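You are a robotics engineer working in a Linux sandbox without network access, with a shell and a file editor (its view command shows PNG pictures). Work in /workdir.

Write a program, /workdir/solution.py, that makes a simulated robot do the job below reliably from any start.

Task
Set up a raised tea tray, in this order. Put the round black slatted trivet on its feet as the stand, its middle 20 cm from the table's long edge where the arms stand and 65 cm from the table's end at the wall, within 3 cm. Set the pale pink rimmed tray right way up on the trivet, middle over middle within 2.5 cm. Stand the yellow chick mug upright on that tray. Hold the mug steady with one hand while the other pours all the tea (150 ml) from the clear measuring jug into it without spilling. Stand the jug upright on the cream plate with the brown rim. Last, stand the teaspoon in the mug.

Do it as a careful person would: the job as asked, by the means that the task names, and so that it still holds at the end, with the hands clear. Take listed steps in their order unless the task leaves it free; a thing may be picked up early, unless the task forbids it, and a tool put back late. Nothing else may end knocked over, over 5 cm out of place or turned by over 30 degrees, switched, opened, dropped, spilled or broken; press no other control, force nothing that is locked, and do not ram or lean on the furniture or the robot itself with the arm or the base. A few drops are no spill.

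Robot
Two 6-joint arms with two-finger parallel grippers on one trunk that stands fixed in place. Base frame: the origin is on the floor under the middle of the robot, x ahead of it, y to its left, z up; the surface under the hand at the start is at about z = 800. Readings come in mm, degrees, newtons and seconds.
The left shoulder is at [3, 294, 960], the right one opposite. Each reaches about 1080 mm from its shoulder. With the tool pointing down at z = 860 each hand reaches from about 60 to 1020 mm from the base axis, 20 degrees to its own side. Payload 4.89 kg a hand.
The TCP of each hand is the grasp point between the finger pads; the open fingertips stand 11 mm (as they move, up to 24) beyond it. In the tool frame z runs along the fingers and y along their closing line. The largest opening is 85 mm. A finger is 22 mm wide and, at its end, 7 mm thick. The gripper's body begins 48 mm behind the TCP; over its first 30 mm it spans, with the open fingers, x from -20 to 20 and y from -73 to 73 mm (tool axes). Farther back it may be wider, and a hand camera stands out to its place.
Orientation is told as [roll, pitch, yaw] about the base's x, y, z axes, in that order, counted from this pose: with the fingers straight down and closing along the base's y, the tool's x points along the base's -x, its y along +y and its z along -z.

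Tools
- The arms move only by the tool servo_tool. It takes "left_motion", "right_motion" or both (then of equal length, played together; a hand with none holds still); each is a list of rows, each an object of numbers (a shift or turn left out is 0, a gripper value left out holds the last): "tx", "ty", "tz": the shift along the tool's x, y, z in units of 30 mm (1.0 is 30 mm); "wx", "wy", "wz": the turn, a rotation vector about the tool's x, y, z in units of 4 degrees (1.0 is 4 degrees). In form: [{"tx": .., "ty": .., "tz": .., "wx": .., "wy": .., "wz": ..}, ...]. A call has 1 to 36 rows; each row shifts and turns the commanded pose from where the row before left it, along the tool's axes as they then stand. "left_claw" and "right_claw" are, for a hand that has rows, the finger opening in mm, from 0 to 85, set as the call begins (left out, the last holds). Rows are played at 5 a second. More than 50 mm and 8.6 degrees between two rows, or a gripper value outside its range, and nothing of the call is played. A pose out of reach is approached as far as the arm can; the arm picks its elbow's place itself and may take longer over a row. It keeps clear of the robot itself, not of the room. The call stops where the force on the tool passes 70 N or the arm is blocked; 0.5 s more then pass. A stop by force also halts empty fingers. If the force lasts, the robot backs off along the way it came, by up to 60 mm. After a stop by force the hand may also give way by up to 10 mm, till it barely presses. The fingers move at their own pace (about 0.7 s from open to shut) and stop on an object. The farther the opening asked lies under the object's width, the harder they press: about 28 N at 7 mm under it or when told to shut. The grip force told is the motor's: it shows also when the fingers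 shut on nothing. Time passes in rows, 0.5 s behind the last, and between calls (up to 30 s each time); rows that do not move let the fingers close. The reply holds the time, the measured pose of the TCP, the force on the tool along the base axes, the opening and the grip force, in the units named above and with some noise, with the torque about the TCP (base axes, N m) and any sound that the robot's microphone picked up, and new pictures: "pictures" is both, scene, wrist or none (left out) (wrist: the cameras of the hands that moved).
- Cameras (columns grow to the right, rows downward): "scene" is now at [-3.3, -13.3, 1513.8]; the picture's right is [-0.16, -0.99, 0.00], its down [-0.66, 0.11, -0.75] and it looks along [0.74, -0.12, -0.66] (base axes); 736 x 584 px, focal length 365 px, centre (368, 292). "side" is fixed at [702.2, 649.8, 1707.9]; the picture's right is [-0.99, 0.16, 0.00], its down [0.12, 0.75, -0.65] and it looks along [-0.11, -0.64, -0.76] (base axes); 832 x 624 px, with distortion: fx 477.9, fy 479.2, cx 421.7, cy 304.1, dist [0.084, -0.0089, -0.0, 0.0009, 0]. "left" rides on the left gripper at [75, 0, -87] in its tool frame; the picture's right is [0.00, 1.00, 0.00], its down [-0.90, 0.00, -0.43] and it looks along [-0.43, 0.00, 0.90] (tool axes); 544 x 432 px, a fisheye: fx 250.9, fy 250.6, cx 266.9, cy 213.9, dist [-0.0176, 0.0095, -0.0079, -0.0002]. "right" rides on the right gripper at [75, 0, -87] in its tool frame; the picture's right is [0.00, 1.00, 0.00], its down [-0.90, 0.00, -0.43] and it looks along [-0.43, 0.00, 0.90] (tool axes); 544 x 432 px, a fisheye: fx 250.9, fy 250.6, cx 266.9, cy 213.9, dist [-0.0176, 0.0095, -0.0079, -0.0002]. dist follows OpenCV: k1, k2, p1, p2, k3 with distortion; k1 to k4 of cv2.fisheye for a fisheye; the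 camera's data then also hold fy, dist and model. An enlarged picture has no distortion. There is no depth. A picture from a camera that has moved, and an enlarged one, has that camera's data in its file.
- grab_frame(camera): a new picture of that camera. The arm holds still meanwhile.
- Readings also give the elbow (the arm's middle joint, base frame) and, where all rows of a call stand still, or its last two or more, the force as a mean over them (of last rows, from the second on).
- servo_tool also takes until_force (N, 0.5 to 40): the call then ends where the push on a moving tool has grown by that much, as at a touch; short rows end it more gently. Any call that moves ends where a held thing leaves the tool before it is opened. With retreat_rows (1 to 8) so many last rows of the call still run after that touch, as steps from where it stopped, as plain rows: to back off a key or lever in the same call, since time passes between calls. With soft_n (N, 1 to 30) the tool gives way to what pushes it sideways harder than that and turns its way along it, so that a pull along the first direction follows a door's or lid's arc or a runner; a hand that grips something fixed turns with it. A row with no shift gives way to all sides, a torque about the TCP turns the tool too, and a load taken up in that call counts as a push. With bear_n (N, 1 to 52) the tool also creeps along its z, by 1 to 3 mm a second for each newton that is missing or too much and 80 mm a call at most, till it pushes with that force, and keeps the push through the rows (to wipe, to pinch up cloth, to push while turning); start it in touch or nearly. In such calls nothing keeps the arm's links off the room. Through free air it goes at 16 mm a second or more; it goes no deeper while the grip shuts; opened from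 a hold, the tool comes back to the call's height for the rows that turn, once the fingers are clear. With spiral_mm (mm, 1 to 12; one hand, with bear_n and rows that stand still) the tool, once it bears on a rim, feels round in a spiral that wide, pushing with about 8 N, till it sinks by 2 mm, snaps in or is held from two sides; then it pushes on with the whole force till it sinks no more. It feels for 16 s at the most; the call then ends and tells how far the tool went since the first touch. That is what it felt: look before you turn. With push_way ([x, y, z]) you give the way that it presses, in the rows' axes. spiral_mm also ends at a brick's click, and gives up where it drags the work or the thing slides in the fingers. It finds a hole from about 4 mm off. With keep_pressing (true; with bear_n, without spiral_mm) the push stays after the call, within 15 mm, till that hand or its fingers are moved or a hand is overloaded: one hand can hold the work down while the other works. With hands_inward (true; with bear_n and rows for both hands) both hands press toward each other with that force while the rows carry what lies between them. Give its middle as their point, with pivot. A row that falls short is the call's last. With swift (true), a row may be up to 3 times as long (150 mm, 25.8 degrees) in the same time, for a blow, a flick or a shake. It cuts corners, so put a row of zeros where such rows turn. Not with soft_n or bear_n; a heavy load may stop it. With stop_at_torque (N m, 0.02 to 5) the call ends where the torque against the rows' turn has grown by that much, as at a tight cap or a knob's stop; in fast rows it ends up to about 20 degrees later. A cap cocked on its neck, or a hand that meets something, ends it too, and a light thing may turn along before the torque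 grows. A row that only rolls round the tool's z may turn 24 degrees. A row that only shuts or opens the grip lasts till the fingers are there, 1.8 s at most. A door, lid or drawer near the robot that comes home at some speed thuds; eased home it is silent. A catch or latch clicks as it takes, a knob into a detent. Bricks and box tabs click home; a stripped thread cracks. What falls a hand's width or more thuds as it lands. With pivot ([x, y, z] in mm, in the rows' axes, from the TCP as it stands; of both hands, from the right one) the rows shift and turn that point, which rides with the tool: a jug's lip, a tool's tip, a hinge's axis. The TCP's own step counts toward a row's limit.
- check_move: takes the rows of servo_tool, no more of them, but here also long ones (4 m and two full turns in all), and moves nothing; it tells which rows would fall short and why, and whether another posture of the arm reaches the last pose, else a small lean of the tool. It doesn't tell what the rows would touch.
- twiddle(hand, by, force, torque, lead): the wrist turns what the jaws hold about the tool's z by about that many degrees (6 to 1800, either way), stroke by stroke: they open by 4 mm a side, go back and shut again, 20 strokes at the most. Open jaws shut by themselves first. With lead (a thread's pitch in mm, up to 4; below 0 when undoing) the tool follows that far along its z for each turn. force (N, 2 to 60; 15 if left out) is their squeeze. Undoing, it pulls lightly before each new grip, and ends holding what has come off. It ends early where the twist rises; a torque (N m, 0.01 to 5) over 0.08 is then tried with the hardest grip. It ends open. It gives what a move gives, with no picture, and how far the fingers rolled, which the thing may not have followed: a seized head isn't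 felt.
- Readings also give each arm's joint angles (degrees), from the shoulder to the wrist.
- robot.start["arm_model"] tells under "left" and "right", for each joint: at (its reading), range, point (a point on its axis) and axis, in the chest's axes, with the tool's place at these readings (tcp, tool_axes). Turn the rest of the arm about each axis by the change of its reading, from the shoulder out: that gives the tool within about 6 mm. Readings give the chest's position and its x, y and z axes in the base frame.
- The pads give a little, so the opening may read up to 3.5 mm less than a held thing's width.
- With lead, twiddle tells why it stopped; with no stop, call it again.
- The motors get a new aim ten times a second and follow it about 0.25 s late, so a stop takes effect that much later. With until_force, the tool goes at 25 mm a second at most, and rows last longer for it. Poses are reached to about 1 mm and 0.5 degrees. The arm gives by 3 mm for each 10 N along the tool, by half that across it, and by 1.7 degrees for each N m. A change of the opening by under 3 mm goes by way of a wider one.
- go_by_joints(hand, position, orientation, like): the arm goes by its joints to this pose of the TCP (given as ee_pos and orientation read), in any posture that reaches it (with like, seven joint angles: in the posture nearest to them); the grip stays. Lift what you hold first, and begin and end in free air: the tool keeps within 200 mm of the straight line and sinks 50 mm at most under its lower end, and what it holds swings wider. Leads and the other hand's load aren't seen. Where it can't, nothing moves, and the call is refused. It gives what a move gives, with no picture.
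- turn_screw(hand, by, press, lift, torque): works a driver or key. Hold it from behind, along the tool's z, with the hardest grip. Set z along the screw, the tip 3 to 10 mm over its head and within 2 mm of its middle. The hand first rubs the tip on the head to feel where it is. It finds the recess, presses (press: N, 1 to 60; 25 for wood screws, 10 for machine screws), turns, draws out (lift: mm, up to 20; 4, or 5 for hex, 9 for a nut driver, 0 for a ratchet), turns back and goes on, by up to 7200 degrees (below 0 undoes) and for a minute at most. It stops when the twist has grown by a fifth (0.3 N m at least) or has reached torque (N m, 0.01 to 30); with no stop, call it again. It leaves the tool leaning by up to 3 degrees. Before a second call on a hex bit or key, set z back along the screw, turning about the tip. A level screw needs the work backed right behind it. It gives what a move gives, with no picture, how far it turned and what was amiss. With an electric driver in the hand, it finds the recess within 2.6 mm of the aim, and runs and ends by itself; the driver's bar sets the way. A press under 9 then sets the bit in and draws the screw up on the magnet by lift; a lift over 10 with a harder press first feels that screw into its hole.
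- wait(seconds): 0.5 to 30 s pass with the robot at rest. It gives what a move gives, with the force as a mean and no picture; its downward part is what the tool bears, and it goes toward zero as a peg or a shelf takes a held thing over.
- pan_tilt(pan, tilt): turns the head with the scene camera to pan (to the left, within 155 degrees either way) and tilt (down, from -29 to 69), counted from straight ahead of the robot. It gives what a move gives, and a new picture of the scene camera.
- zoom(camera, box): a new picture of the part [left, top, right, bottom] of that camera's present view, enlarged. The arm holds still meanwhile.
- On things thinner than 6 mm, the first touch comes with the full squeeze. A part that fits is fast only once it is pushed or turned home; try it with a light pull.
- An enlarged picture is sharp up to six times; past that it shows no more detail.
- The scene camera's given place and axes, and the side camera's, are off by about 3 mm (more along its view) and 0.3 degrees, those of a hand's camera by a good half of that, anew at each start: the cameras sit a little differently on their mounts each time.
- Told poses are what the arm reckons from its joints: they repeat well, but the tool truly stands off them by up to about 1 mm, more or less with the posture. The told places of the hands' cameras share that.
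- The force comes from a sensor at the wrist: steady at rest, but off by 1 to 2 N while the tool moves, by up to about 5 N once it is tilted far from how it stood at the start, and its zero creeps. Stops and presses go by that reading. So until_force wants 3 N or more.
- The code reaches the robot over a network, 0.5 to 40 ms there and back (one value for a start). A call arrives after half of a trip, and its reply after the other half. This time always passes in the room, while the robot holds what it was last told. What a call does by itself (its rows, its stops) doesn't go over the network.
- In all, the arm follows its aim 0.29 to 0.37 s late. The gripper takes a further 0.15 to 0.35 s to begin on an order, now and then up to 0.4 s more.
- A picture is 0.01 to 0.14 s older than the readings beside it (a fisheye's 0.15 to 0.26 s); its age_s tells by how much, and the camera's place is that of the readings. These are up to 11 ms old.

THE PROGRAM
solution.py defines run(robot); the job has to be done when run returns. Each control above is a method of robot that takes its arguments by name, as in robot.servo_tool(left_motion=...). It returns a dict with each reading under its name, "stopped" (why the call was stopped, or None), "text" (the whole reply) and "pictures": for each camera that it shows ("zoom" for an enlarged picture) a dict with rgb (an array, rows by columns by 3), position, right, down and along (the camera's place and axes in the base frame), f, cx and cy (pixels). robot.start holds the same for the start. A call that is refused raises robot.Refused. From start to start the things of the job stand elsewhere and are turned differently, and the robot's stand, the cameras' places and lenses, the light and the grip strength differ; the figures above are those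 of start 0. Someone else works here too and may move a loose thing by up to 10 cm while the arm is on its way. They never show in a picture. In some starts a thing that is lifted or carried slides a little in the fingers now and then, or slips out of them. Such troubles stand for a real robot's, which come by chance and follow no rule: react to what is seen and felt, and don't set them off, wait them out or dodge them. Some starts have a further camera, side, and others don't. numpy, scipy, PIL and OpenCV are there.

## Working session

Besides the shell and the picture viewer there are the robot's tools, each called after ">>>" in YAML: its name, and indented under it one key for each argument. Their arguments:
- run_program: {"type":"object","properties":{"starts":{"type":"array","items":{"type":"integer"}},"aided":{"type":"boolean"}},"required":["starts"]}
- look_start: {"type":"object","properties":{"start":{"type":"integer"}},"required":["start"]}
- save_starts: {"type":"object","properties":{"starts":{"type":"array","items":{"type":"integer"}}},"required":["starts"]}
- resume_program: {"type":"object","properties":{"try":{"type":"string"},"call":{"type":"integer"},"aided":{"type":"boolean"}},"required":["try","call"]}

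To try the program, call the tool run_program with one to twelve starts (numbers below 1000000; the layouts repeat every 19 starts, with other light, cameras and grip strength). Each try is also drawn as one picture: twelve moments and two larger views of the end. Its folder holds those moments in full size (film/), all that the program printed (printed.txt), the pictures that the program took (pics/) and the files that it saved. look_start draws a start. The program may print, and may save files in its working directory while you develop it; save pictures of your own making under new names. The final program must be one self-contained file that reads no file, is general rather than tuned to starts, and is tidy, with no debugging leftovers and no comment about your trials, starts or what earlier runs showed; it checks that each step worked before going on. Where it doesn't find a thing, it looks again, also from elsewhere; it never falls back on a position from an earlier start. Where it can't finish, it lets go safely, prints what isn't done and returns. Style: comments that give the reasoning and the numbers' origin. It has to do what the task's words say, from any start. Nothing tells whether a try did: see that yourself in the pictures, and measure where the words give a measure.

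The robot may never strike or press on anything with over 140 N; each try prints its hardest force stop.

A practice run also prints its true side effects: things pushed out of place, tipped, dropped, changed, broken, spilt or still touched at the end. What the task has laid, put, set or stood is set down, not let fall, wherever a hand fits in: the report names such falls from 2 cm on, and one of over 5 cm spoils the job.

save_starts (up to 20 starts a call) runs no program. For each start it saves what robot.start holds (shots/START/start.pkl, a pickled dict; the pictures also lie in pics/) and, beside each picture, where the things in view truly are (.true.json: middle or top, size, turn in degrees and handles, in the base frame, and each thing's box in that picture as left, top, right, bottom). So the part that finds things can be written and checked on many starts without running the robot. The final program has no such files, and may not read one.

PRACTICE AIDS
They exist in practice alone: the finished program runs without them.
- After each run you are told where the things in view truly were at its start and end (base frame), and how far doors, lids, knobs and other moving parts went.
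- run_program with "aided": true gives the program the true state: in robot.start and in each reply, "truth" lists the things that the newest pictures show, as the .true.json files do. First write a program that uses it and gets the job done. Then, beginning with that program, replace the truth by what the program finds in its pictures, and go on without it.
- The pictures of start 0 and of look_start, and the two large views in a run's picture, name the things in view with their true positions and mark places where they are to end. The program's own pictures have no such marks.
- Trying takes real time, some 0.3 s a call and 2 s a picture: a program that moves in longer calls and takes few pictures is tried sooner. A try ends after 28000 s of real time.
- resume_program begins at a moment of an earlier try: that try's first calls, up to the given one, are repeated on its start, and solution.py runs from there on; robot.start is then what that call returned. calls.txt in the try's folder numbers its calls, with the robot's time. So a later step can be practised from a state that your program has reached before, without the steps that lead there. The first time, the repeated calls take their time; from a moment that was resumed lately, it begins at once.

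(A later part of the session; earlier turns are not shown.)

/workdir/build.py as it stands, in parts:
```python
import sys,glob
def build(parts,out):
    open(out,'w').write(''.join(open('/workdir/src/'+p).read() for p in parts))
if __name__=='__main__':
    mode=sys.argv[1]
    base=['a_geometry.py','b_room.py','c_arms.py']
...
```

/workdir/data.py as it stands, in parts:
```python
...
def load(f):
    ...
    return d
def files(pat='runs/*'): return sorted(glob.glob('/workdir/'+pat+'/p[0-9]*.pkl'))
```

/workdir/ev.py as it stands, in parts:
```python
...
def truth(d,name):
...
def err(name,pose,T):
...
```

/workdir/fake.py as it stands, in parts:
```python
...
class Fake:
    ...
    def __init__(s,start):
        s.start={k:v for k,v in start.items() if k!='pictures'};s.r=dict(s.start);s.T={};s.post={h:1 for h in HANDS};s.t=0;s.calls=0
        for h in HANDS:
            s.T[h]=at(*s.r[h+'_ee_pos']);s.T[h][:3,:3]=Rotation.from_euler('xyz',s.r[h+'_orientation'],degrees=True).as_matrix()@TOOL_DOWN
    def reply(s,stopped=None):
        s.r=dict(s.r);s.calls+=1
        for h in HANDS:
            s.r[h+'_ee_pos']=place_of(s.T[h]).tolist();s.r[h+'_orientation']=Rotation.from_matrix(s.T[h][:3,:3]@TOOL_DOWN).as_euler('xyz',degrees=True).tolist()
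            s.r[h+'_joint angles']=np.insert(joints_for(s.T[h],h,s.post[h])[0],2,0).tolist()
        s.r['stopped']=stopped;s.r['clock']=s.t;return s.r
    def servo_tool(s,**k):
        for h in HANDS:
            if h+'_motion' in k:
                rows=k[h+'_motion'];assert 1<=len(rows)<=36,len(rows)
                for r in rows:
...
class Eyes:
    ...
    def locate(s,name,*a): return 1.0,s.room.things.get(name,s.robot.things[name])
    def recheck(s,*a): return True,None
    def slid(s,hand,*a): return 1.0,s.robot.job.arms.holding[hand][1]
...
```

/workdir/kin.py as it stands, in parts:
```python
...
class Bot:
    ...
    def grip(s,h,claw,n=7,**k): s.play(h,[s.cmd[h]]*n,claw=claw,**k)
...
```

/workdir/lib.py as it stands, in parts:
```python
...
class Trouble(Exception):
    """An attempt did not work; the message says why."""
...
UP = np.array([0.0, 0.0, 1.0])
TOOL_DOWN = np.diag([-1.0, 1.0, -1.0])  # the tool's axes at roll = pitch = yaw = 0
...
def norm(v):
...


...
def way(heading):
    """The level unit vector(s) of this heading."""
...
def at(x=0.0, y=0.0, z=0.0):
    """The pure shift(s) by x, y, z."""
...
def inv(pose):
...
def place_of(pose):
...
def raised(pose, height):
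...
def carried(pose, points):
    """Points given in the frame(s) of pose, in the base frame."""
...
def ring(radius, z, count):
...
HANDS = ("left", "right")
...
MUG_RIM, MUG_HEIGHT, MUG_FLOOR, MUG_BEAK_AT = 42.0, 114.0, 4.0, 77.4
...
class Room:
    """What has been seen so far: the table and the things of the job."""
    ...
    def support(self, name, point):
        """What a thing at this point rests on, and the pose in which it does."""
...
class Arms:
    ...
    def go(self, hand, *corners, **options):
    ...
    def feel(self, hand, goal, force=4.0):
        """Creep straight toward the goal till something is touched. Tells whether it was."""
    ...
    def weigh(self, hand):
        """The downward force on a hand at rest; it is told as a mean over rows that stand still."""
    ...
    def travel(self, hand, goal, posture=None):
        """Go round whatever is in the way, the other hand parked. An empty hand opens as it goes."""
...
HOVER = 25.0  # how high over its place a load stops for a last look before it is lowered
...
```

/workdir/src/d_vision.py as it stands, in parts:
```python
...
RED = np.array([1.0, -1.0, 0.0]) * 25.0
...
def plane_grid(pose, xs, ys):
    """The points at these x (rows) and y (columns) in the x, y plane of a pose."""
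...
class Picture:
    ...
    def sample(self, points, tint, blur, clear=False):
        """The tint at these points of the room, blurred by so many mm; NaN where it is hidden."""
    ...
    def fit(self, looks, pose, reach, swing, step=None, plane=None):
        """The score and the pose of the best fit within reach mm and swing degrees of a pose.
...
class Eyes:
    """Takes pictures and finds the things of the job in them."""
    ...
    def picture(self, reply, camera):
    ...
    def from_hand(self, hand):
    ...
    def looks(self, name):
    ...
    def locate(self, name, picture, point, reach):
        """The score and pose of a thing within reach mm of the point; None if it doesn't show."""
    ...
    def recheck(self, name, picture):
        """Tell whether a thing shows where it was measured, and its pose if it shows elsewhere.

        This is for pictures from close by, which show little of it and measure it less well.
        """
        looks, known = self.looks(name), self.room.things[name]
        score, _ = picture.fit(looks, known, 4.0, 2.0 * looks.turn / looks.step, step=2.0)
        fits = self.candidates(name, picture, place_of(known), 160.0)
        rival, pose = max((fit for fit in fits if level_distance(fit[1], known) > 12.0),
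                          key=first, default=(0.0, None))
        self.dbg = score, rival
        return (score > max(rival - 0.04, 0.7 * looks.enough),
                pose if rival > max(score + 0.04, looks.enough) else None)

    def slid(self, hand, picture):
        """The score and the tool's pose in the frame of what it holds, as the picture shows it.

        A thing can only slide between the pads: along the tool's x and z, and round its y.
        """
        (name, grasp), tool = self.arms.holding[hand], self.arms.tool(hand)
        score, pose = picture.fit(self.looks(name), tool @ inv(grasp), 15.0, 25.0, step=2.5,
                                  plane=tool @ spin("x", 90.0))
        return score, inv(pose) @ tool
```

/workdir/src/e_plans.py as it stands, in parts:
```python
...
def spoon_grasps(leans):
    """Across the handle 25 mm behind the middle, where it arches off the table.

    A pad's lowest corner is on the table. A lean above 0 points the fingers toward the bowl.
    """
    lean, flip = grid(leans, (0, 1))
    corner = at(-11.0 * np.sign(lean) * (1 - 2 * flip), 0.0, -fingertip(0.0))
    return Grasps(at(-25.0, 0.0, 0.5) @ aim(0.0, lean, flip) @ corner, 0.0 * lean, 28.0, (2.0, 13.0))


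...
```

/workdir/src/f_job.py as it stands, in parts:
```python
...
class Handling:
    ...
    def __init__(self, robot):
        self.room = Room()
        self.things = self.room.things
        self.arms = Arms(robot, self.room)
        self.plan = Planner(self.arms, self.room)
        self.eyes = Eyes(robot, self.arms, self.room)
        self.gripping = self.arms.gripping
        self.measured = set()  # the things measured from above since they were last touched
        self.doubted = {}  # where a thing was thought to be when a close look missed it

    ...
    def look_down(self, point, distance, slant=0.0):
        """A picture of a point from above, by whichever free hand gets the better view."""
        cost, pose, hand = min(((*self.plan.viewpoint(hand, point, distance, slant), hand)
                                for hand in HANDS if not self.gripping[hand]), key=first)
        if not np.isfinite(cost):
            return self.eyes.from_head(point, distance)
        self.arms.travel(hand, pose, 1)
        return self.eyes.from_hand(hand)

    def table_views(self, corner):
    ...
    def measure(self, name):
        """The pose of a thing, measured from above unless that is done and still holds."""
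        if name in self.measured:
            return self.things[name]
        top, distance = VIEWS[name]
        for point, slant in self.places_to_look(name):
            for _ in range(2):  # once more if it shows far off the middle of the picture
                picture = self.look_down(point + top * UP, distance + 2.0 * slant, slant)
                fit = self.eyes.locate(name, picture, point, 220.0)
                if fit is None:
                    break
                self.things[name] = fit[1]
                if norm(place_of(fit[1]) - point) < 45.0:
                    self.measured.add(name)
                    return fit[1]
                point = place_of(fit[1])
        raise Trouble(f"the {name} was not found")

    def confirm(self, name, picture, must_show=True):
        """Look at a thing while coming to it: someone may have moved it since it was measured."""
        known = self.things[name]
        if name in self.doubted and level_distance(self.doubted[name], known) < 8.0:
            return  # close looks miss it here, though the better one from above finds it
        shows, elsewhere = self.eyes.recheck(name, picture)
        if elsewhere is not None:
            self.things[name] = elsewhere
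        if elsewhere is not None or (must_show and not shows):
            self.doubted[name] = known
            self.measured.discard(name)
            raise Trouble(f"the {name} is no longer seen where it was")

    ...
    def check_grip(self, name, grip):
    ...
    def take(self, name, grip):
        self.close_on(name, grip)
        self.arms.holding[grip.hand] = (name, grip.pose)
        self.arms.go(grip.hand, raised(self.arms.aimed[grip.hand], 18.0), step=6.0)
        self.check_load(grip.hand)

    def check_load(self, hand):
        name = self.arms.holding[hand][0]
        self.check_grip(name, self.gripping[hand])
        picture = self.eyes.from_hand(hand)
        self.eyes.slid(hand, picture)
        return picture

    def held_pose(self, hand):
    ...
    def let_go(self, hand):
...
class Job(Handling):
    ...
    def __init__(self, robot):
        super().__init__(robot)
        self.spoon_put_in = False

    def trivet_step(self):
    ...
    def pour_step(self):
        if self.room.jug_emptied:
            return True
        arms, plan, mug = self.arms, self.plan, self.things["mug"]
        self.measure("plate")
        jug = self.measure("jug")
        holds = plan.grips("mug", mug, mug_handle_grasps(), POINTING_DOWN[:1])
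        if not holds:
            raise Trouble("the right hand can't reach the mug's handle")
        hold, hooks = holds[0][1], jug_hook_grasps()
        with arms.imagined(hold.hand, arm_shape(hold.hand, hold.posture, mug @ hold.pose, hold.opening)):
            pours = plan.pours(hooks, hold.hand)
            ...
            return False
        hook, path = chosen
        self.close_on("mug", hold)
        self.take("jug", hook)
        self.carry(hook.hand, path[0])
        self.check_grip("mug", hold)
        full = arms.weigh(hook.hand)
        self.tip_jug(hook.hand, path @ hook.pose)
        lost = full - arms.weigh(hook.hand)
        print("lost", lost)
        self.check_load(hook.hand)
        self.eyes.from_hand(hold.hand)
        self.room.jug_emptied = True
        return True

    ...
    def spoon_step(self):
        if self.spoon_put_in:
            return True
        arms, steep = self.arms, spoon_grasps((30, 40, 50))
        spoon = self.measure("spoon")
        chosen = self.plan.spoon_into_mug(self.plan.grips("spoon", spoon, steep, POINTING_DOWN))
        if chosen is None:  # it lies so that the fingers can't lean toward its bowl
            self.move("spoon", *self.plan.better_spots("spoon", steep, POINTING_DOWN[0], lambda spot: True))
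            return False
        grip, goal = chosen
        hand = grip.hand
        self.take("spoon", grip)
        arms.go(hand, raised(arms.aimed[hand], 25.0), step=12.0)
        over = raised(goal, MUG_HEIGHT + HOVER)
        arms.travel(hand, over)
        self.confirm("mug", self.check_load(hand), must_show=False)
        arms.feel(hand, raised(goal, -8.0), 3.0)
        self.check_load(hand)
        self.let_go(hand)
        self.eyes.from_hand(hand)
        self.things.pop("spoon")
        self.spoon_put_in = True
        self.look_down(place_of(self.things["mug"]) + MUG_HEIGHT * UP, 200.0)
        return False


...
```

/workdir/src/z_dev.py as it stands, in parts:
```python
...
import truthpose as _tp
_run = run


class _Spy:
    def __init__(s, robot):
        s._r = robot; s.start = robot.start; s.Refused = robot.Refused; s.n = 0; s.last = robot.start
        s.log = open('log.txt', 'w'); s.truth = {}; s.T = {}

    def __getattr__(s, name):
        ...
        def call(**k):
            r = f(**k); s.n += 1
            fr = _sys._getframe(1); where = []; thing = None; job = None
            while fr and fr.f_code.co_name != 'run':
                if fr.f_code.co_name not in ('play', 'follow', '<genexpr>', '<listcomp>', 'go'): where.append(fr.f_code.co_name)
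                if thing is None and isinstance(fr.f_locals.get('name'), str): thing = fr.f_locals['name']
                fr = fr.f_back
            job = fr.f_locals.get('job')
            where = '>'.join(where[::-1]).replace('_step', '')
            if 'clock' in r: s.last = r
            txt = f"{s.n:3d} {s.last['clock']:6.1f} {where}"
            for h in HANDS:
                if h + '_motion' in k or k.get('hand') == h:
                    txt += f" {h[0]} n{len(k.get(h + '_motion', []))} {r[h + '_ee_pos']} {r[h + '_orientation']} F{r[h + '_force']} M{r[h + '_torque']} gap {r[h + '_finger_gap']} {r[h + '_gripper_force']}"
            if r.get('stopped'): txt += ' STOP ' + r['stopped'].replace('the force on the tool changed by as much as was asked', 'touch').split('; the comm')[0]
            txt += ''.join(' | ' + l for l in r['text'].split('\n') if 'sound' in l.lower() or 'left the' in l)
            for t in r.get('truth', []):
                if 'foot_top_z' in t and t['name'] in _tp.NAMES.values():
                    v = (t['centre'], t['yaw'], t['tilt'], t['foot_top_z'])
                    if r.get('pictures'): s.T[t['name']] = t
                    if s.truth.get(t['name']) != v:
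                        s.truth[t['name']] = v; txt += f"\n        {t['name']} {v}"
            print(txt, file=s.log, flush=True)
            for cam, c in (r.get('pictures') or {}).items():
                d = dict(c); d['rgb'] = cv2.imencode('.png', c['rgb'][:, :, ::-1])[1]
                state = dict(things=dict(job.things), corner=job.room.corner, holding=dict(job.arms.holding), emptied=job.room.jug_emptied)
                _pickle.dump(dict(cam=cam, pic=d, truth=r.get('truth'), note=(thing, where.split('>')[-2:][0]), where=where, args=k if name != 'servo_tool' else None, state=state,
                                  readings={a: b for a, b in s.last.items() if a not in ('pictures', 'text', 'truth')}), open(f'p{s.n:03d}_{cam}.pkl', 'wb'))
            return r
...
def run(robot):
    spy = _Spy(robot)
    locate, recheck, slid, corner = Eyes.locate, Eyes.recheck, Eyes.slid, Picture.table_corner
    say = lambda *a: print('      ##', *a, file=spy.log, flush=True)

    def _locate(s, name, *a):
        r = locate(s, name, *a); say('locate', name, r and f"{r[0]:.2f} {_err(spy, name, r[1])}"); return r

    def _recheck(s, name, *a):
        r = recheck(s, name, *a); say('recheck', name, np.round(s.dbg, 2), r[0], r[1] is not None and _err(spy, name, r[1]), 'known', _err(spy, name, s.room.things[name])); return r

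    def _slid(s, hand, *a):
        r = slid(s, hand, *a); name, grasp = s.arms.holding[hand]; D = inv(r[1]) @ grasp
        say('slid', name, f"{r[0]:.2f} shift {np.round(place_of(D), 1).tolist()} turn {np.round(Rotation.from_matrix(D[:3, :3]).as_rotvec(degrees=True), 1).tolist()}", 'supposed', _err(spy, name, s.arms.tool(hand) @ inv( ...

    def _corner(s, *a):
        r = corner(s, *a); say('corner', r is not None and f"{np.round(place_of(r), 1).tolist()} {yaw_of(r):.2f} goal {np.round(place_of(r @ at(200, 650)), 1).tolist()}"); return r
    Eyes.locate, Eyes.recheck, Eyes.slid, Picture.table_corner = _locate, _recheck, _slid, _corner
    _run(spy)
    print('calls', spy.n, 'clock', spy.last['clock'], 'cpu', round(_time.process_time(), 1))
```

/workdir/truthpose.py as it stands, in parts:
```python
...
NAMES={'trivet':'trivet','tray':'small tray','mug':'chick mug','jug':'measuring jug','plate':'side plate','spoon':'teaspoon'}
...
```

View /workdir/view/run.png

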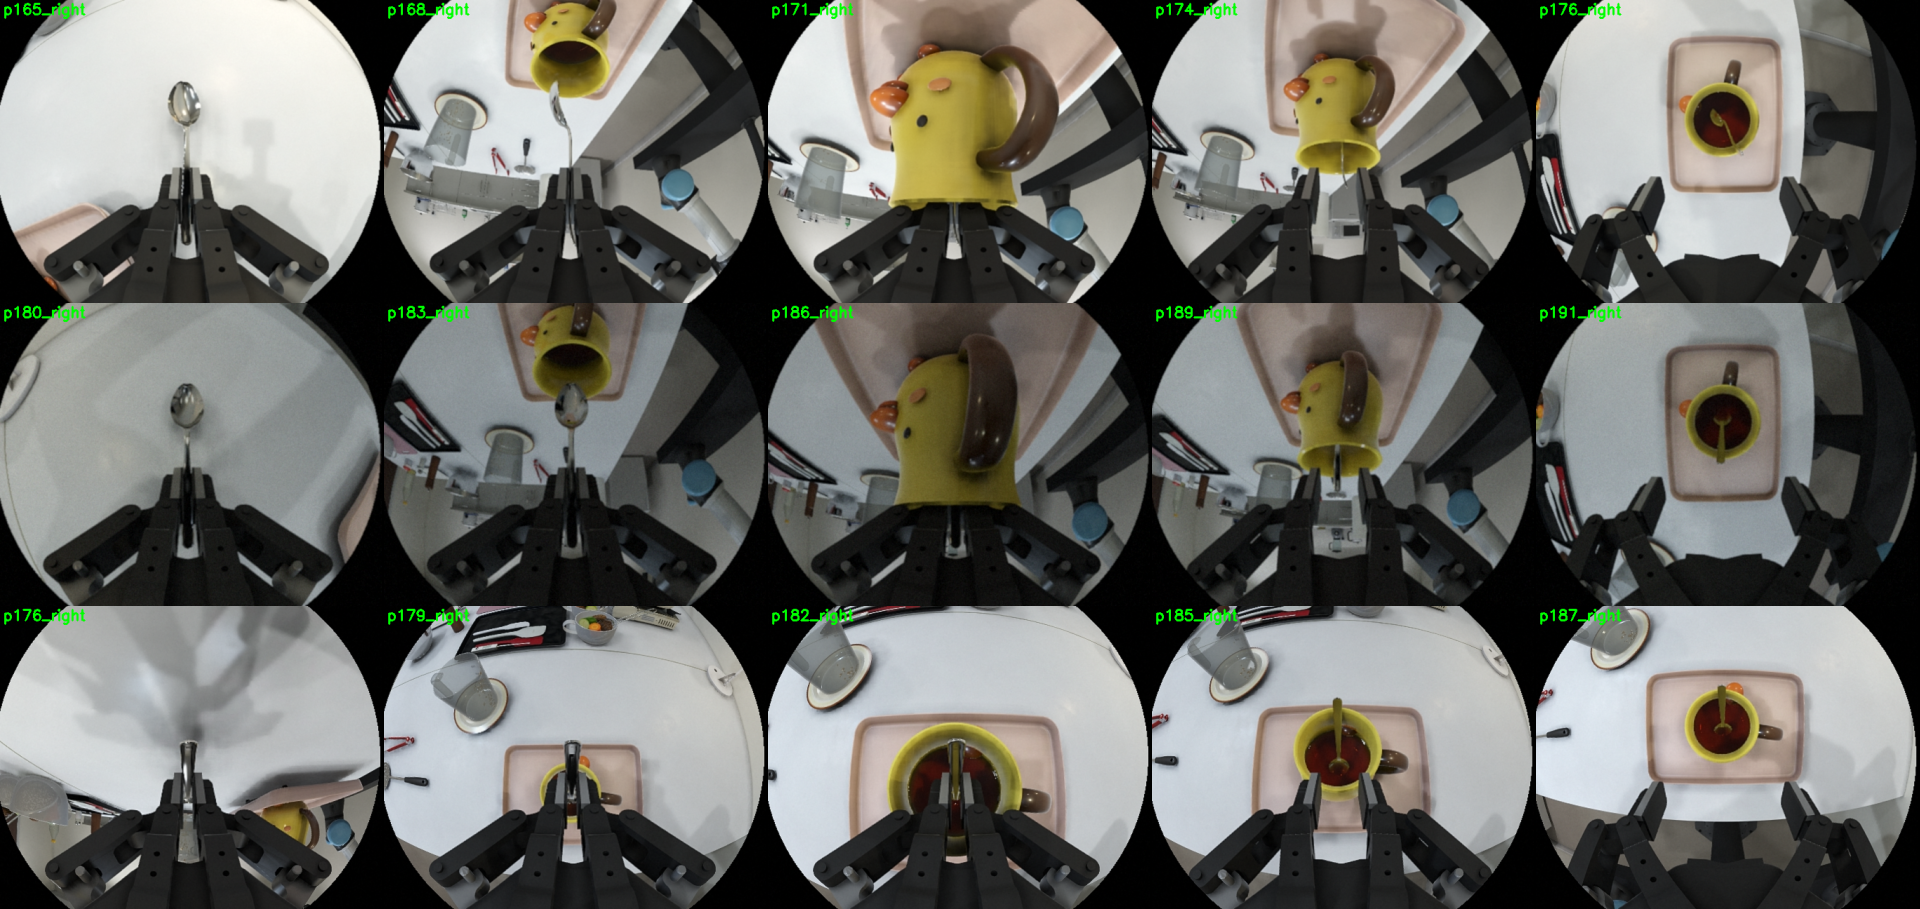

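```bash
cd /workdir; python - <<'EOF'
def sub(f,a,b):
    s=open(f).read(); assert s.count(a)==1,(f,a,s.count(a)); open(f,'w').write(s.replace(a,b))
V='src/d_vision.py'
sub(V,'0.7 * looks.enough),','UNSEEN + 0.04),')
sub('src/e_plans.py','28.0, (2.0, 13.0))','28.0, (1.0, 13.0))')
sub(V,'''    def slid(self''','''    def look_into_mug(self, picture):
        """Tell from a picture from above whether there is tea in the mug, and a spoon in the tea.

        Tea is far redder than the mug's rim; the spoon mirrors the mug and breaks that red.
        """
        mug, offsets = self.room.things["mug"], np.arange(-30.0, 31.0)
        mouth = plane_grid(raised(mug, MUG_HEIGHT), offsets, offsets).reshape(-1, 3)
        surface = mouth + (mouth - picture.eye) * 85.0 / (picture.eye[2] - mouth[0, 2])
        inside = (norm((mouth - place_of(mug))[:, :2]) < 30.0) & (norm((surface - place_of(mug))[:, :2]) < 38.0)
        rim = picture.sample(carried(mug, ring(MUG_RIM - 3.0, MUG_HEIGHT, 60))[None], RED, 0.7)
        red = picture.sample(mouth[None], RED, 0.7)[0, inside] - np.nanmedian(rim)
        tea = np.nanmedian(red)
        self.dbg = tea, np.mean(red < 0.5 * tea), inside.sum()
        return tea > 7.0, tea > 7.0 and np.mean(red < 0.5 * tea) > 0.04

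    def slid(self''')
EOF
python build.py lib; cat > t20.py <<'EOF'
from ev import *
from collections import defaultdict
res=defaultdict(list);rng=np.random.default_rng(0)
def eyes(d):
    room=Room();st=d['state'];room.corner=st['corner'];room.things=dict(st['things']);room.jug_emptied=st['emptied'];return Eyes(None,None,room)
mode=sys.argv[1]
for f in data.files('runs/'+sys.argv[2]):
    d=data.load(f);w=d['where'];name=d['note'][0]
    if mode=='mug' and 'look_down' in w and (name=='mug' or w=='spoon>look_down>from_hand'):
        E=eyes(d);P=picture(d);r=E.locate('mug',P,place_of(E.room.things['mug']),220);E.room.things['mug']=r[1]
        print(f[14:],w[:12],'%.2f'%r[0],E.look_into_mug(P),np.round(E.dbg,2))
    if mode=='plate' and 'look_down' in w and name=='jug' and w.startswith('jug'):
        E=eyes(d);P=picture(d);T=truth(d,'plate');E.room.things['plate']=at(30,20)@T;r=E.locate('plate',P,place_of(T),220);print(f[14:],r and (round(r[0],2),err('plate',r[1],T)))
    if mode=='close' and 'reach_for' in w:
        E=eyes(d);P=picture(d);T=E.room.things[name];ok=E.recheck(name,P);a=E.dbg;missed=[]
        for dist in (20,35,60,100):
            E.room.things[name]=at(*(dist*way(rng.uniform(0,360))))@T
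            r=E.recheck(name,P)
            if r[0] and r[1] is None: missed.append((dist,*np.round(E.dbg,2).tolist()))
        res[name].append((*a,ok[0] and ok[1] is None,missed,f[14:]))
for k in sorted(res):
    a=np.array([r[:2] for r in res[k]]);print(k,len(a),'score min %.2f med %.2f margin min %.2f'%(a[:,0].min(),np.median(a[:,0]),(a[:,0]-a[:,1]).min()))
    for r in res[k]:
        if not r[2] or r[3]: print('    %.2f %.2f'%r[:2],*r[2:])
EOF
(python t20.py mug '015*'; python t20.py plate '015*') > o1.txt 2>&1 & python t20.py close '015*' > o2.txt 2>&1; wait; cat o1.txt o2.txt
```

```text
015_start12/p055_right.pkl mug>measure> 0.60 (np.False_, np.False_) [1.130e+00 8.000e-02 2.225e+03]
015_start12/p072_right.pkl mug>measure> 0.60 (np.False_, np.False_) [1.190e+00 1.000e-02 2.246e+03]
015_start12/p139_right.pkl mug>measure> 0.60 (np.True_, np.False_) [   9.24    0.   2241.  ]
015_start12/p187_right.pkl spoon>look_d 0.59 (np.True_, np.True_) [2.070e+01 1.100e-01 2.237e+03]
015_start2/p045_right.pkl mug>measure> 0.60 (np.False_, np.False_) [6.200e-01 3.500e-01 2.237e+03]
015_start2/p062_right.pkl mug>measure> 0.59 (np.False_, np.False_) [1.19e+00 3.40e-01 2.25e+03]
015_start2/p129_right.pkl mug>measure> 0.59 (np.True_, np.False_) [1.324e+01 1.000e-02 2.243e+03]
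015_start2/p176_right.pkl spoon>look_d 0.61 (np.True_, np.True_) [1.239e+01 1.900e-01 2.243e+03]
015_start7/p057_right.pkl mug>measure> 0.59 (np.False_, np.False_) [7.700e-01 3.200e-01 2.248e+03]
015_start7/p074_right.pkl mug>measure> 0.57 (np.False_, np.False_) [5.000e-01 2.200e-01 2.239e+03]
015_start7/p143_right.pkl mug>measure> 0.59 (np.True_, np.False_) [1.395e+01 1.000e-02 2.238e+03]
015_start7/p191_right.pkl spoon>look_d 0.57 (np.True_, np.True_) [1.184e+01 1.400e-01 2.251e+03]
015_start12/p142_left.pkl (np.float32(0.62), (np.float64(2.043698699068149), 0))
015_start2/p132_left.pkl (np.float32(0.54), (np.float64(2.5791326726603603), 0))
015_start7/p146_left.pkl (np.float32(0.56), (np.float64(4.026438890969892), 0))
jug 18 score min 0.24 med 0.32 margin min 0.04
mug 18 score min 0.42 med 0.54 margin min 0.19
spoon 18 score min 0.37 med 0.61 margin min 0.04
tray 9 score min 0.41 med 0.58 margin min 0.05
    0.44 0.37 True [(20, 0.41999998688697815, 0.4399999976158142)] 015_start12/p043_right.pkl
    0.44 0.38 True [(20, 0.4000000059604645, 0.4399999976158142)] 015_start2/p033_right.pkl
trivet 14 score min 0.24 med 0.32 margin min 0.04
```

```bash
cd /workdir; python - <<'EOF'
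def sub(f,a,b):
    s=open(f).read(); assert s.count(a)==1,(f,a,s.count(a)); open(f,'w').write(s.replace(a,b))
V='src/d_vision.py'
sub(V,'return tea > 7.0, tea > 7.0 and np.mean(red < 0.5 * tea) > 0.04','''# Tea gives 9 to 20 and the bare floor about 1; a spoon takes up a tenth or more.
        return tea > 4.5, tea > 4.5 and np.mean(red < 0.5 * tea) > 0.04''')
J='src/f_job.py'
sub(J,'''                    self.measured.add(name)
                    return fit[1]
''','''                    self.measured.add(name)
                    self.note_surroundings(name, picture)
                    return fit[1]
''')
sub(J,'''    def confirm(self''','''    def note_surroundings(self, name, picture):
        """The picture that measures a thing also shows what is under it, and what is in the mug."""
        if name == "mug":
            self.tea_seen, self.spoon_seen = self.eyes.look_into_mug(picture)
        bearer = self.room.support(name, place_of(self.things[name]))[0]
        if bearer in ("tray", "plate"):
            self.confirm(bearer, picture)

    def confirm(self''')
sub(J,'''        self.doubted = {}''','''        self.tea_seen = self.spoon_seen = False  # in the mug, when it was last measured
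        self.doubted = {}''')
sub(J,'        self.spoon_put_in = False\n','        self.jug_tipped = self.spoon_brought = False\n')
sub(J,'''        if self.room.jug_emptied:
            return True
        arms, plan''','''        if self.room.jug_emptied or (self.jug_tipped and self.tea_seen):
            self.room.jug_emptied = True
            return True
        arms, plan''')
sub(J,'''        lost = full - arms.weigh(hook.hand)
        print("lost", lost)
        self.check_load(hook.hand)
        self.eyes.from_hand(hold.hand)
''','''        self.check_grip("jug", hook)
        self.jug_tipped = True
        if full - arms.weigh(hook.hand) < 0.8:  # 150 ml weigh 1.5 N
            raise Trouble("the jug has not got lighter by the tea's weight")
''')
sub(J,'''        if self.spoon_put_in:
            return True
''','''        if self.spoon_brought and self.spoon_seen:
            return True
''')
sub(J,'''        over = raised(goal, MUG_HEIGHT + HOVER)
        arms.travel(hand, over)
        self.confirm("mug", self.check_load(hand), must_show=False)
        arms.feel(hand, raised(goal, -8.0), 3.0)
        self.check_load(hand)
        self.let_go(hand)
        self.eyes.from_hand(hand)
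        self.things.pop("spoon")
        self.spoon_put_in = True
        self.look_down(place_of(self.things["mug"]) + MUG_HEIGHT * UP, 200.0)
        return False
''','''        self.check_grip("spoon", grip)
        self.spoon_brought = True
        self.measured.discard("mug")  # however this ends, the next round looks into the mug
        over = raised(goal, MUG_HEIGHT + HOVER)
        arms.travel(hand, over)
        self.confirm("mug", self.check_load(hand), must_show=False)
        arms.feel(hand, raised(goal, -8.0), 3.0)
        if arms.aimed[hand][2, 3] > goal[2, 3] + 40.0:
            arms.go(hand, over, step=15.0)
            raise Trouble("the spoon met something before the mug's floor")
        del self.things["spoon"]
        self.let_go(hand)
        return False
''')
sub(J,'''        picture = self.eyes.from_hand(hand)
        self.eyes.slid(hand, picture)
        return picture
''','''        return self.eyes.from_hand(hand)
''')
sub(J,'''        self.arms.go(grip.hand, raised(self.arms.aimed[grip.hand], 18.0), step=6.0)
        self.check_load(grip.hand)
''','''        self.arms.go(grip.hand, raised(self.arms.aimed[grip.hand], 18.0), step=6.0)
        self.check_grip(name, grip)
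''')
Z='src/z_dev.py'
sub(Z,'''            print(txt, file=s.log, flush=True)
''','''            for h in HANDS:
                held = job.arms.holding[h]
                if not held: s.ref[h] = None
                elif h + '_motion' in k:
                    t = {t['name']: t for t in r.get('truth', [])}.get(_tp.NAMES[held[0]])
                    if t:
                        T = at(*r[h + '_ee_pos']); T[:3, :3] = Rotation.from_euler('xyz', r[h + '_orientation'], degrees=True).as_matrix() @ TOOL_DOWN
                        P = T @ inv(held[1]); c = carried(inv(P), np.array([t['centre']], float))[0] - _CENTRE[held[0]]
                        txt += f"\\n      @@ {held[0]} off {np.round(c).tolist()} tilt {t['tilt']} (supposed {np.degrees(np.arccos(P[2, 2])):.0f}) gap {r[h + '_finger_gap']} low {t['foot_top_z'][0]}"
            print(txt, file=s.log, flush=True)
''')
sub(Z,'s.T = {}\n','s.T = {}; s.ref = {}\n')
sub(Z,'_run = run\n','_run = run\n_CENTRE = dict(tray=[0, 0, 10], mug=[16.8, 6.5, 57], jug=[15.5, 0, 72], spoon=[0, 0, 7])\n')
sub(Z,"    Eyes.locate, Eyes.recheck,","""    into = Eyes.look_into_mug

    def _into(s, *a):
        r = into(s, *a); say('into', np.round(s.dbg, 2).tolist()); return r
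    Eyes.look_into_mug = _into
    Eyes.locate, Eyes.recheck,""")
EOF
python - <<'EOF'
s=open('/workdir/fake.py').read()
s=s.replace("    def recheck(s,*a)","    def look_into_mug(s,*a): return s.robot.job.jug_tipped,'spoon' not in s.room.things\n    def recheck(s,*a)")
open('/workdir/fake.py','w').write(s)
EOF
python build.py fake; python build.py dev; python build.py lib; python fake.py 0 3
```

```text
Trying to pour the tea into the mug: the jug has not got lighter by the tea's weight.
Trying to stand the spoon in the mug: the spoon met something before the mug's floor.
Trying to stand the spoon in the mug: no grip takes the spoon to its place.
Trying to stand the spoon in the mug: no grip takes the spoon to its place.
Trying to stand the spoon in the mug: no grip takes the spoon to its place.
Trying to stand the spoon in the mug: no grip takes the spoon to its place.
Trying to stand the spoon in the mug: no grip takes the spoon to its place.
Trying to stand the spoon in the mug: no grip takes the spoon to its place.
Not done: stand the spoon in the mug.
0 robot 381s calls 129 cpu 5.6 tray:r14 mug:r20 jug:l20 mug:r50 jug:l74 jug:l4 spoon:r0 spoon:r50
Trying to pour the tea into the mug: the jug has not got lighter by the tea's weight.
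Trying to stand the spoon in the mug: the spoon met something before the mug's floor.
Trying to stand the spoon in the mug: no grip takes the spoon to its place.
Trying to stand the spoon in the mug: no grip takes the spoon to its place.
Trying to stand the spoon in the mug: no grip takes the spoon to its place.
Trying to stand the spoon in the mug: no grip takes the spoon to its place.
Trying to stand the spoon in the mug: no grip takes the spoon to its place.
Trying to stand the spoon in the mug: no grip takes the spoon to its place.
Not done: stand the spoon in the mug.
1 robot 371s calls 129 cpu 6.3 tray:r14 mug:r0 jug:r20 mug:r50 jug:l74 jug:l20 spoon:r19 spoon:r40
Trying to pour the tea into the mug: the jug has not got lighter by the tea's weight.
Trying to stand the spoon in the mug: the spoon met something before the mug's floor.
Trying to stand the spoon in the mug: no grip takes the spoon to its place.
Trying to stand the spoon in the mug: no grip takes the spoon to its place.
Trying to stand the spoon in the mug: no grip takes the spoon to its place.
Trying to stand the spoon in the mug: no grip takes the spoon to its place.
Trying to stand the spoon in the mug: no grip takes the spoon to its place.
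Trying to stand the spoon in the mug: no grip takes the spoon to its place.
Trying to stand the spoon in the mug: no grip takes the spoon to its place.
Not done: stand the spoon in the mug.
2 robot 334s calls 114 cpu 7.0 tray:r14 mug:r0 jug:l20 mug:r50 jug:l90 jug:l4 spoon:r40
```

>>> run_program:
  starts: [100,101,102,103,104,105,106,107,108,109]
  aided: true

```text
start 100: the program ran to its end; ended at 343 s after 135 calls; force stops 0; side effects: none; picture: runs/018_start100/film.png
truly, at the start (base frame, mm): trivet middle [647.0, 309.0, 809.0], turned 101.0 degrees; back table top [790.0, 134.0, 800.0], turned 90.0 degrees; small tray middle [667.0, -268.0, 810.0], turned 90.0 degrees; chick mug middle [908.0, -332.0, 857.0], turned 45.0 degrees; measuring jug middle [908.0, 55.0, 872.0], turned 64.0 degrees; side plate middle [932.0, 305.0, 809.0], turned -123.0 degrees; teaspoon middle [908.0, -161.0, 807.0], turned 22.0 degrees
truly, at the end (base frame, mm): trivet middle [679.0, 17.0, 809.0], turned 98.0 degrees; back table top [790.0, 134.0, 800.0], turned 90.0 degrees; small tray middle [679.0, 19.0, 828.0], turned 90.0 degrees; chick mug middle [676.0, 11.0, 878.0], turned -32.0 degrees; measuring jug middle [927.0, 323.0, 877.0], turned 106.0 degrees; side plate middle [932.0, 305.0, 809.0], turned -123.0 degrees; teaspoon middle [685.0, 16.0, 892.0], turned 114.0 degrees
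truly, parts that move: lamp head turns from -30 (shut) to 50 (open) degrees: -0.4 at the start, -0.4 to -0.4 on the way, -0.4 at the end; lamp button slides from 0 (shut) to 2 (open) mm: -0 at the start, -0 to -0 on the way, -0 at the end; thermometer button slides from 0 (shut) to 2 (open) mm: -0 at the start, -0 to -0 on the way, -0 at the end
All steps are done.
calls 135 clock 343.1 cpu 26.9

start 101: the program ran to its end; ended at 223 s after 113 calls; force stops 0; side effects: none; picture: runs/018_start101/film.png
truly, at the start (base frame, mm): trivet middle [279.0, 219.0, 809.0], turned -176.0 degrees; back table top [490.0, 184.0, 800.0], turned 90.0 degrees; small tray middle [336.0, -183.0, 810.0], turned 90.0 degrees; chick mug middle [502.0, -510.0, 857.0], turned 132.0 degrees; measuring jug middle [619.0, 87.0, 872.0], turned -125.0 degrees; side plate middle [587.0, 329.0, 809.0], turned 130.0 degrees; teaspoon middle [655.0, -298.0, 807.0], turned -124.0 degrees; lamp head middle [703.0, -402.0, 1135.0], turned to -0.4 degrees (shut -30.0, open 50.0)
truly, at the end (base frame, mm): trivet middle [375.0, 74.0, 809.0], turned -179.0 degrees; back table top [490.0, 184.0, 800.0], turned 90.0 degrees; small tray middle [357.0, -42.0, 825.0], turned 86.0 degrees; chick mug middle [502.0, -510.0, 857.0], turned 132.0 degrees; measuring jug middle [619.0, 87.0, 872.0], turned -125.0 degrees; side plate middle [587.0, 329.0, 809.0], turned 130.0 degrees; teaspoon middle [655.0, -298.0, 807.0], turned -124.0 degrees; lamp head middle [703.0, -402.0, 1135.0], turned to -0.4 degrees (shut -30.0, open 50.0)
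truly, parts that move: lamp head turns from -30 (shut) to 50 (open) degrees: -0.4 at the start, -0.4 to -0.4 on the way, -0.4 at the end
Trying to set the tray on the trivet: the left arm stopped: stopped in row 16 (left hand): the held thing left the tool; the commanded pose is now the measured one.
Trying to set the tray on the trivet: the fingers met something on their way to the tray.
Trying to set the tray on the trivet: the fingers met something on their way to the tray.
Trying to set the tray on the trivet: the fingers met something on their way to the tray.
Trying to set the tray on the trivet: the fingers met something on their way to the tray.
Trying to set the tray on the trivet: the fingers met something on their way to the tray.
Trying to set the tray on the trivet: the fingers met something on their way to the tray.
Trying to set the tray on the trivet: the fingers met something on their way to the tray.
Not done: set the tray on the trivet; stand the mug on the tray; pour the tea into the mug; stand the jug on the plate; stand the spoon in the mug.
calls 113 clock 223.1 cpu 23.7

start 102: the program ran to its end; ended at 431 s after 185 calls; force stops 0; side effects: none; picture: runs/018_start102/film.png
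truly, at the start (base frame, mm): trivet middle [530.0, 152.0, 809.0], turned 103.0 degrees; back table top [690.0, 84.0, 800.0], turned 90.0 degrees; small tray middle [531.0, -295.0, 810.0], turned 90.0 degrees; chick mug middle [767.0, -490.0, 857.0], turned -169.0 degrees; measuring jug middle [872.0, -18.0, 872.0], turned 113.0 degrees; side plate middle [777.0, 328.0, 809.0], turned 91.0 degrees; teaspoon middle [761.0, -312.0, 807.0], turned -168.0 degrees
truly, at the end (base frame, mm): trivet middle [579.0, -29.0, 809.0], turned 103.0 degrees; back table top [690.0, 84.0, 800.0], turned 90.0 degrees; small tray middle [578.0, -28.0, 828.0], turned 90.0 degrees; chick mug middle [568.0, -46.0, 878.0], turned -16.0 degrees; measuring jug middle [773.0, 338.0, 877.0], turned 92.0 degrees; side plate middle [777.0, 328.0, 809.0], turned 91.0 degrees; teaspoon middle [563.0, -11.0, 893.0], turned -89.0 degrees
truly, parts that move: lamp head turns from -30 (shut) to 50 (open) degrees: -0.4 at the start, -0.4 to -0.4 on the way, -0.4 at the end; lamp button slides from 0 (shut) to 2 (open) mm: -0 at the start, -0 to -0 on the way, -0 at the end; thermometer button slides from 0 (shut) to 2 (open) mm: -0 at the start, -0 to -0 on the way, -0 at the end
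Trying to stand the spoon in the mug: the right arm stopped: stopped in row 5 (right hand): the held thing left the tool; the commanded pose is now the measured one.
All steps are done.
calls 185 clock 430.9 cpu 38.4

start 103: the program ran to its end; ended at 446 s after 187 calls; force stops 0; side effects: none; picture: runs/018_start103/film.png
truly, at the start (base frame, mm): trivet middle [595.0, 264.0, 809.0], turned -91.0 degrees; back table top [790.0, 134.0, 800.0], turned 90.0 degrees; small tray middle [580.0, -257.0, 810.0], turned 90.0 degrees; chick mug middle [715.0, -544.0, 857.0], turned -135.0 degrees; measuring jug middle [939.0, -128.0, 872.0], turned 21.0 degrees; side plate middle [812.0, 259.0, 809.0], turned 175.0 degrees; teaspoon middle [829.0, -369.0, 807.0], turned 145.0 degrees
truly, at the end (base frame, mm): trivet middle [682.0, 22.0, 809.0], turned -89.0 degrees; back table top [790.0, 134.0, 800.0], turned 90.0 degrees; small tray middle [686.0, 22.0, 828.0], turned 90.0 degrees; chick mug middle [683.0, 8.0, 878.0], turned -13.0 degrees; measuring jug middle [816.0, 268.0, 877.0], turned 75.0 degrees; side plate middle [812.0, 259.0, 809.0], turned 175.0 degrees; teaspoon middle [688.0, 14.0, 892.0], turned 148.0 degrees
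truly, parts that move: lamp head turns from -30 (shut) to 50 (open) degrees: -0.4 at the start, -0.4 to -0.4 on the way, -0.4 at the end; lamp button slides from 0 (shut) to 2 (open) mm: -0 at the start, -0 to -0 on the way, -0 at the end; thermometer button slides from 0 (shut) to 2 (open) mm: -0 at the start, -0 to -0 on the way, -0 at the end
Trying to stand the spoon in the mug: the right arm stopped: stopped in row 11 (right hand): the held thing left the tool; the commanded pose is now the measured one.
All steps are done.
calls 187 clock 446.2 cpu 41.1

start 104: the program ran to its end; ended at 339 s after 134 calls; force stops 0; side effects: none; picture: runs/018_start104/film.png
truly, at the start (base frame, mm): trivet middle [657.0, 91.0, 809.0], turned 82.0 degrees; back table top [740.0, 134.0, 800.0], turned 90.0 degrees; small tray middle [535.0, -295.0, 810.0], turned 90.0 degrees; chick mug middle [828.0, -500.0, 857.0], turned -58.0 degrees; measuring jug middle [868.0, 57.0, 872.0], turned 88.0 degrees; side plate middle [884.0, 390.0, 809.0], turned 66.0 degrees; teaspoon middle [904.0, -261.0, 807.0], turned 21.0 degrees
truly, at the end (base frame, mm): trivet middle [630.0, 24.0, 809.0], turned 82.0 degrees; back table top [740.0, 134.0, 800.0], turned 90.0 degrees; small tray middle [629.0, 24.0, 828.0], turned 90.0 degrees; chick mug middle [624.0, 12.0, 878.0], turned -17.0 degrees; measuring jug middle [884.0, 402.0, 877.0], turned 105.0 degrees; side plate middle [884.0, 390.0, 809.0], turned 66.0 degrees; teaspoon middle [627.0, 17.0, 892.0], turned 132.0 degrees
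truly, parts that move: thermometer button slides from 0 (shut) to 2 (open) mm: -0 at the start, -0 to -0 on the way, -0 at the end; lamp head turns from -30 (shut) to 50 (open) degrees: -0.4 at the start, -0.4 to -0.4 on the way, -0.4 at the end; lamp button slides from 0 (shut) to 2 (open) mm: -0 at the start, -0 to -0 on the way, -0 at the end
All steps are done.
calls 134 clock 339.2 cpu 28.7

start 105: the program ran to its end; ended at 430 s after 178 calls; force stops 0; side effects: none; picture: runs/018_start105/film.png
truly, at the start (base frame, mm): trivet middle [547.0, 257.0, 809.0], turned -57.0 degrees; back table top [740.0, 184.0, 800.0], turned 90.0 degrees; small tray middle [566.0, -302.0, 810.0], turned 90.0 degrees; chick mug middle [842.0, -384.0, 857.0], turned -149.0 degrees; measuring jug middle [914.0, 61.0, 872.0], turned 161.0 degrees; side plate middle [933.0, 330.0, 809.0], turned 83.0 degrees; teaspoon middle [805.0, -160.0, 807.0], turned 118.0 degrees; lamp head middle [953.0, -402.0, 1135.0], turned to -0.4 degrees (shut -30.0, open 50.0)
truly, at the end (base frame, mm): trivet middle [630.0, 70.0, 809.0], turned -51.0 degrees; back table top [740.0, 184.0, 800.0], turned 90.0 degrees; small tray middle [632.0, 72.0, 828.0], turned 90.0 degrees; chick mug middle [635.0, 52.0, 878.0], turned -19.0 degrees; measuring jug middle [934.0, 343.0, 877.0], turned 92.0 degrees; side plate middle [933.0, 330.0, 809.0], turned 83.0 degrees; teaspoon middle [646.0, 63.0, 892.0], turned 160.0 degrees
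truly, parts that move: lamp head turns from -30 (shut) to 50 (open) degrees: -0.4 at the start, -0.4 to -0.4 on the way, -0.4 at the end; lamp button slides from 0 (shut) to 2 (open) mm: -0 at the start, -0 to -0 on the way, -0 at the end; thermometer button slides from 0 (shut) to 2 (open) mm: -0 at the start, -0 to -0 on the way, -0 at the end
Trying to put the trivet in its place: the trivet is no longer seen where it was.
All steps are done.
calls 178 clock 429.8 cpu 37.4

start 106: the program ran to its end; ended at 448 s after 195 calls; force stops 0; side effects: none; picture: runs/018_start106/film.png
truly, at the start (base frame, mm): trivet middle [469.0, 171.0, 809.0], turned 21.0 degrees; back table top [690.0, 84.0, 800.0], turned 90.0 degrees; small tray middle [477.0, -347.0, 810.0], turned 90.0 degrees; chick mug middle [704.0, -540.0, 857.0], turned 178.0 degrees; measuring jug middle [813.0, -22.0, 872.0], turned -35.0 degrees; side plate middle [818.0, 346.0, 809.0], turned -17.0 degrees; teaspoon middle [699.0, -363.0, 807.0], turned 151.0 degrees
truly, at the end (base frame, mm): trivet middle [580.0, -29.0, 809.0], turned 15.0 degrees; back table top [690.0, 84.0, 800.0], turned 90.0 degrees; small tray middle [580.0, -27.0, 828.0], turned 90.0 degrees; chick mug middle [584.0, -47.0, 878.0], turned -26.0 degrees; measuring jug middle [814.0, 356.0, 877.0], turned 91.0 degrees; side plate middle [818.0, 346.0, 809.0], turned -17.0 degrees; teaspoon middle [728.0, -266.0, 807.0], turned -142.0 degrees
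truly, parts that move: lamp head turns from -30 (shut) to 50 (open) degrees: -0.4 at the start, -0.4 to -0.4 on the way, -0.4 at the end; lamp button slides from 0 (shut) to 2 (open) mm: -0 at the start, -0 to -0 on the way, -0 at the end; thermometer button slides from 0 (shut) to 2 (open) mm: -0 at the start, -0 to -0 on the way, -0 at the end
Trying to set the tray on the trivet: the right arm stopped: stopped in row 6 (right hand): the held thing left the tool; the commanded pose is now the measured one.
solution.py:1644: RuntimeWarning: invalid value encountered in arccos
  txt += f"\n      @@ {held[0]} off {np.round(c).tolist()} tilt {t['tilt']} (supposed {np.degrees(np.arccos(P[2, 2])):.0f}) gap {r[h + '_finger_gap']} low {t['foot_top_z'][0]}"
Trying to stand the spoon in the mug: the spoon is not between the fingers (gap 0.0 mm).
Trying to stand the spoon in the mug: the right arm stopped: stopped in row 10 (right hand): the held thing left the tool; the commanded pose is now the measured one.
All steps are done.
calls 195 clock 448.1 cpu 44.0

start 107: the program ran to its end; ended at 424 s after 171 calls; force stops 0; side effects: none; picture: runs/018_start107/film.png
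truly, at the start (base frame, mm): trivet middle [518.0, 154.0, 809.0], turned -80.0 degrees; back table top [740.0, 134.0, 800.0], turned 90.0 degrees; small tray middle [712.0, -259.0, 810.0], turned 90.0 degrees; chick mug middle [957.0, -369.0, 857.0], turned -14.0 degrees; measuring jug middle [887.0, -7.0, 872.0], turned -20.0 degrees; side plate middle [856.0, 269.0, 809.0], turned 24.0 degrees; teaspoon middle [957.0, -161.0, 807.0], turned 156.0 degrees
truly, at the end (base frame, mm): trivet middle [630.0, 21.0, 809.0], turned -82.0 degrees; back table top [740.0, 134.0, 800.0], turned 90.0 degrees; small tray middle [631.0, 24.0, 828.0], turned 90.0 degrees; chick mug middle [631.0, 7.0, 878.0], turned -6.0 degrees; measuring jug middle [859.0, 281.0, 877.0], turned 76.0 degrees; side plate middle [856.0, 269.0, 809.0], turned 24.0 degrees; teaspoon middle [638.0, 27.0, 892.0], turned -160.0 degrees
truly, parts that move: lamp head turns from -30 (shut) to 50 (open) degrees: -0.4 at the start, -0.4 to -0.4 on the way, -0.4 at the end; lamp button slides from 0 (shut) to 2 (open) mm: -0 at the start, -0 to -0 on the way, -0 at the end; thermometer button slides from 0 (shut) to 2 (open) mm: -0 at the start, -0 to -0 on the way, -0 at the end
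All steps are done.
calls 171 clock 424.2 cpu 35.2

start 108: the program ran to its end; ended at 380 s after 151 calls; force stops 0; side effects: none; picture: runs/018_start108/film.png
truly, at the start (base frame, mm): trivet middle [535.0, 310.0, 809.0], turned -9.0 degrees; back table top [690.0, 134.0, 800.0], turned 90.0 degrees; small tray middle [518.0, -248.0, 810.0], turned 90.0 degrees; chick mug middle [852.0, -380.0, 857.0], turned 7.0 degrees; measuring jug middle [892.0, 68.0, 872.0], turned 5.0 degrees; side plate middle [839.0, 308.0, 809.0], turned 30.0 degrees; teaspoon middle [724.0, -240.0, 807.0], turned -85.0 degrees; lamp head middle [903.0, -452.0, 1135.0], turned to -0.4 degrees (shut -30.0, open 50.0)
truly, at the end (base frame, mm): trivet middle [573.0, 27.0, 809.0], turned -12.0 degrees; back table top [690.0, 134.0, 800.0], turned 90.0 degrees; small tray middle [572.0, 28.0, 828.0], turned 90.0 degrees; chick mug middle [566.0, 13.0, 878.0], turned -28.0 degrees; measuring jug middle [837.0, 322.0, 877.0], turned 104.0 degrees; side plate middle [839.0, 308.0, 809.0], turned 30.0 degrees; teaspoon middle [571.0, 44.0, 891.0], turned -120.0 degrees
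truly, parts that move: lamp head turns from -30 (shut) to 50 (open) degrees: -0.4 at the start, -0.4 to -0.4 on the way, -0.4 at the end; lamp button slides from 0 (shut) to 2 (open) mm: -0 at the start, -0 to -0 on the way, -0 at the end; thermometer button slides from 0 (shut) to 2 (open) mm: -0 at the start, -0 to -0 on the way, -0 at the end
solution.py:1644: RuntimeWarning: invalid value encountered in arccos
  txt += f"\n      @@ {held[0]} off {np.round(c).tolist()} tilt {t['tilt']} (supposed {np.degrees(np.arccos(P[2, 2])):.0f}) gap {r[h + '_finger_gap']} low {t['foot_top_z'][0]}"
All steps are done.
calls 151 clock 380.5 cpu 31.2

start 109: the program ran to its end; ended at 405 s after 169 calls; force stops 0; side effects: none; picture: runs/018_start109/film.png
truly, at the start (base frame, mm): trivet middle [618.0, 180.0, 809.0], turned -114.0 degrees; back table top [740.0, 84.0, 800.0], turned 90.0 degrees; small tray middle [548.0, -357.0, 810.0], turned 90.0 degrees; chick mug middle [815.0, -448.0, 857.0], turned 34.0 degrees; measuring jug middle [900.0, -40.0, 872.0], turned 110.0 degrees; side plate middle [936.0, 375.0, 809.0], turned 75.0 degrees; teaspoon middle [895.0, -242.0, 807.0], turned -132.0 degrees; lamp head middle [952.0, -502.0, 1135.0], turned to -0.4 degrees (shut -30.0, open 50.0)
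truly, at the end (base frame, mm): trivet middle [628.0, -33.0, 809.0], turned -115.0 degrees; back table top [740.0, 84.0, 800.0], turned 90.0 degrees; small tray middle [626.0, -29.0, 828.0], turned 105.0 degrees; chick mug middle [630.0, -43.0, 878.0], turned -23.0 degrees; measuring jug middle [933.0, 387.0, 877.0], turned 107.0 degrees; side plate middle [936.0, 375.0, 809.0], turned 75.0 degrees; teaspoon middle [611.0, -18.0, 893.0], turned -31.0 degrees
truly, parts that move: lamp head turns from -30 (shut) to 50 (open) degrees: -0.4 at the start, -0.4 to -0.4 on the way, -0.4 at the end; lamp button slides from 0 (shut) to 2 (open) mm: -0 at the start, -0 to -0 on the way, -0 at the end; thermometer button slides from 0 (shut) to 2 (open) mm: -0 at the start, -0 to -0 on the way, -0 at the end
All steps are done.
calls 169 clock 405.4 cpu 37.3
```

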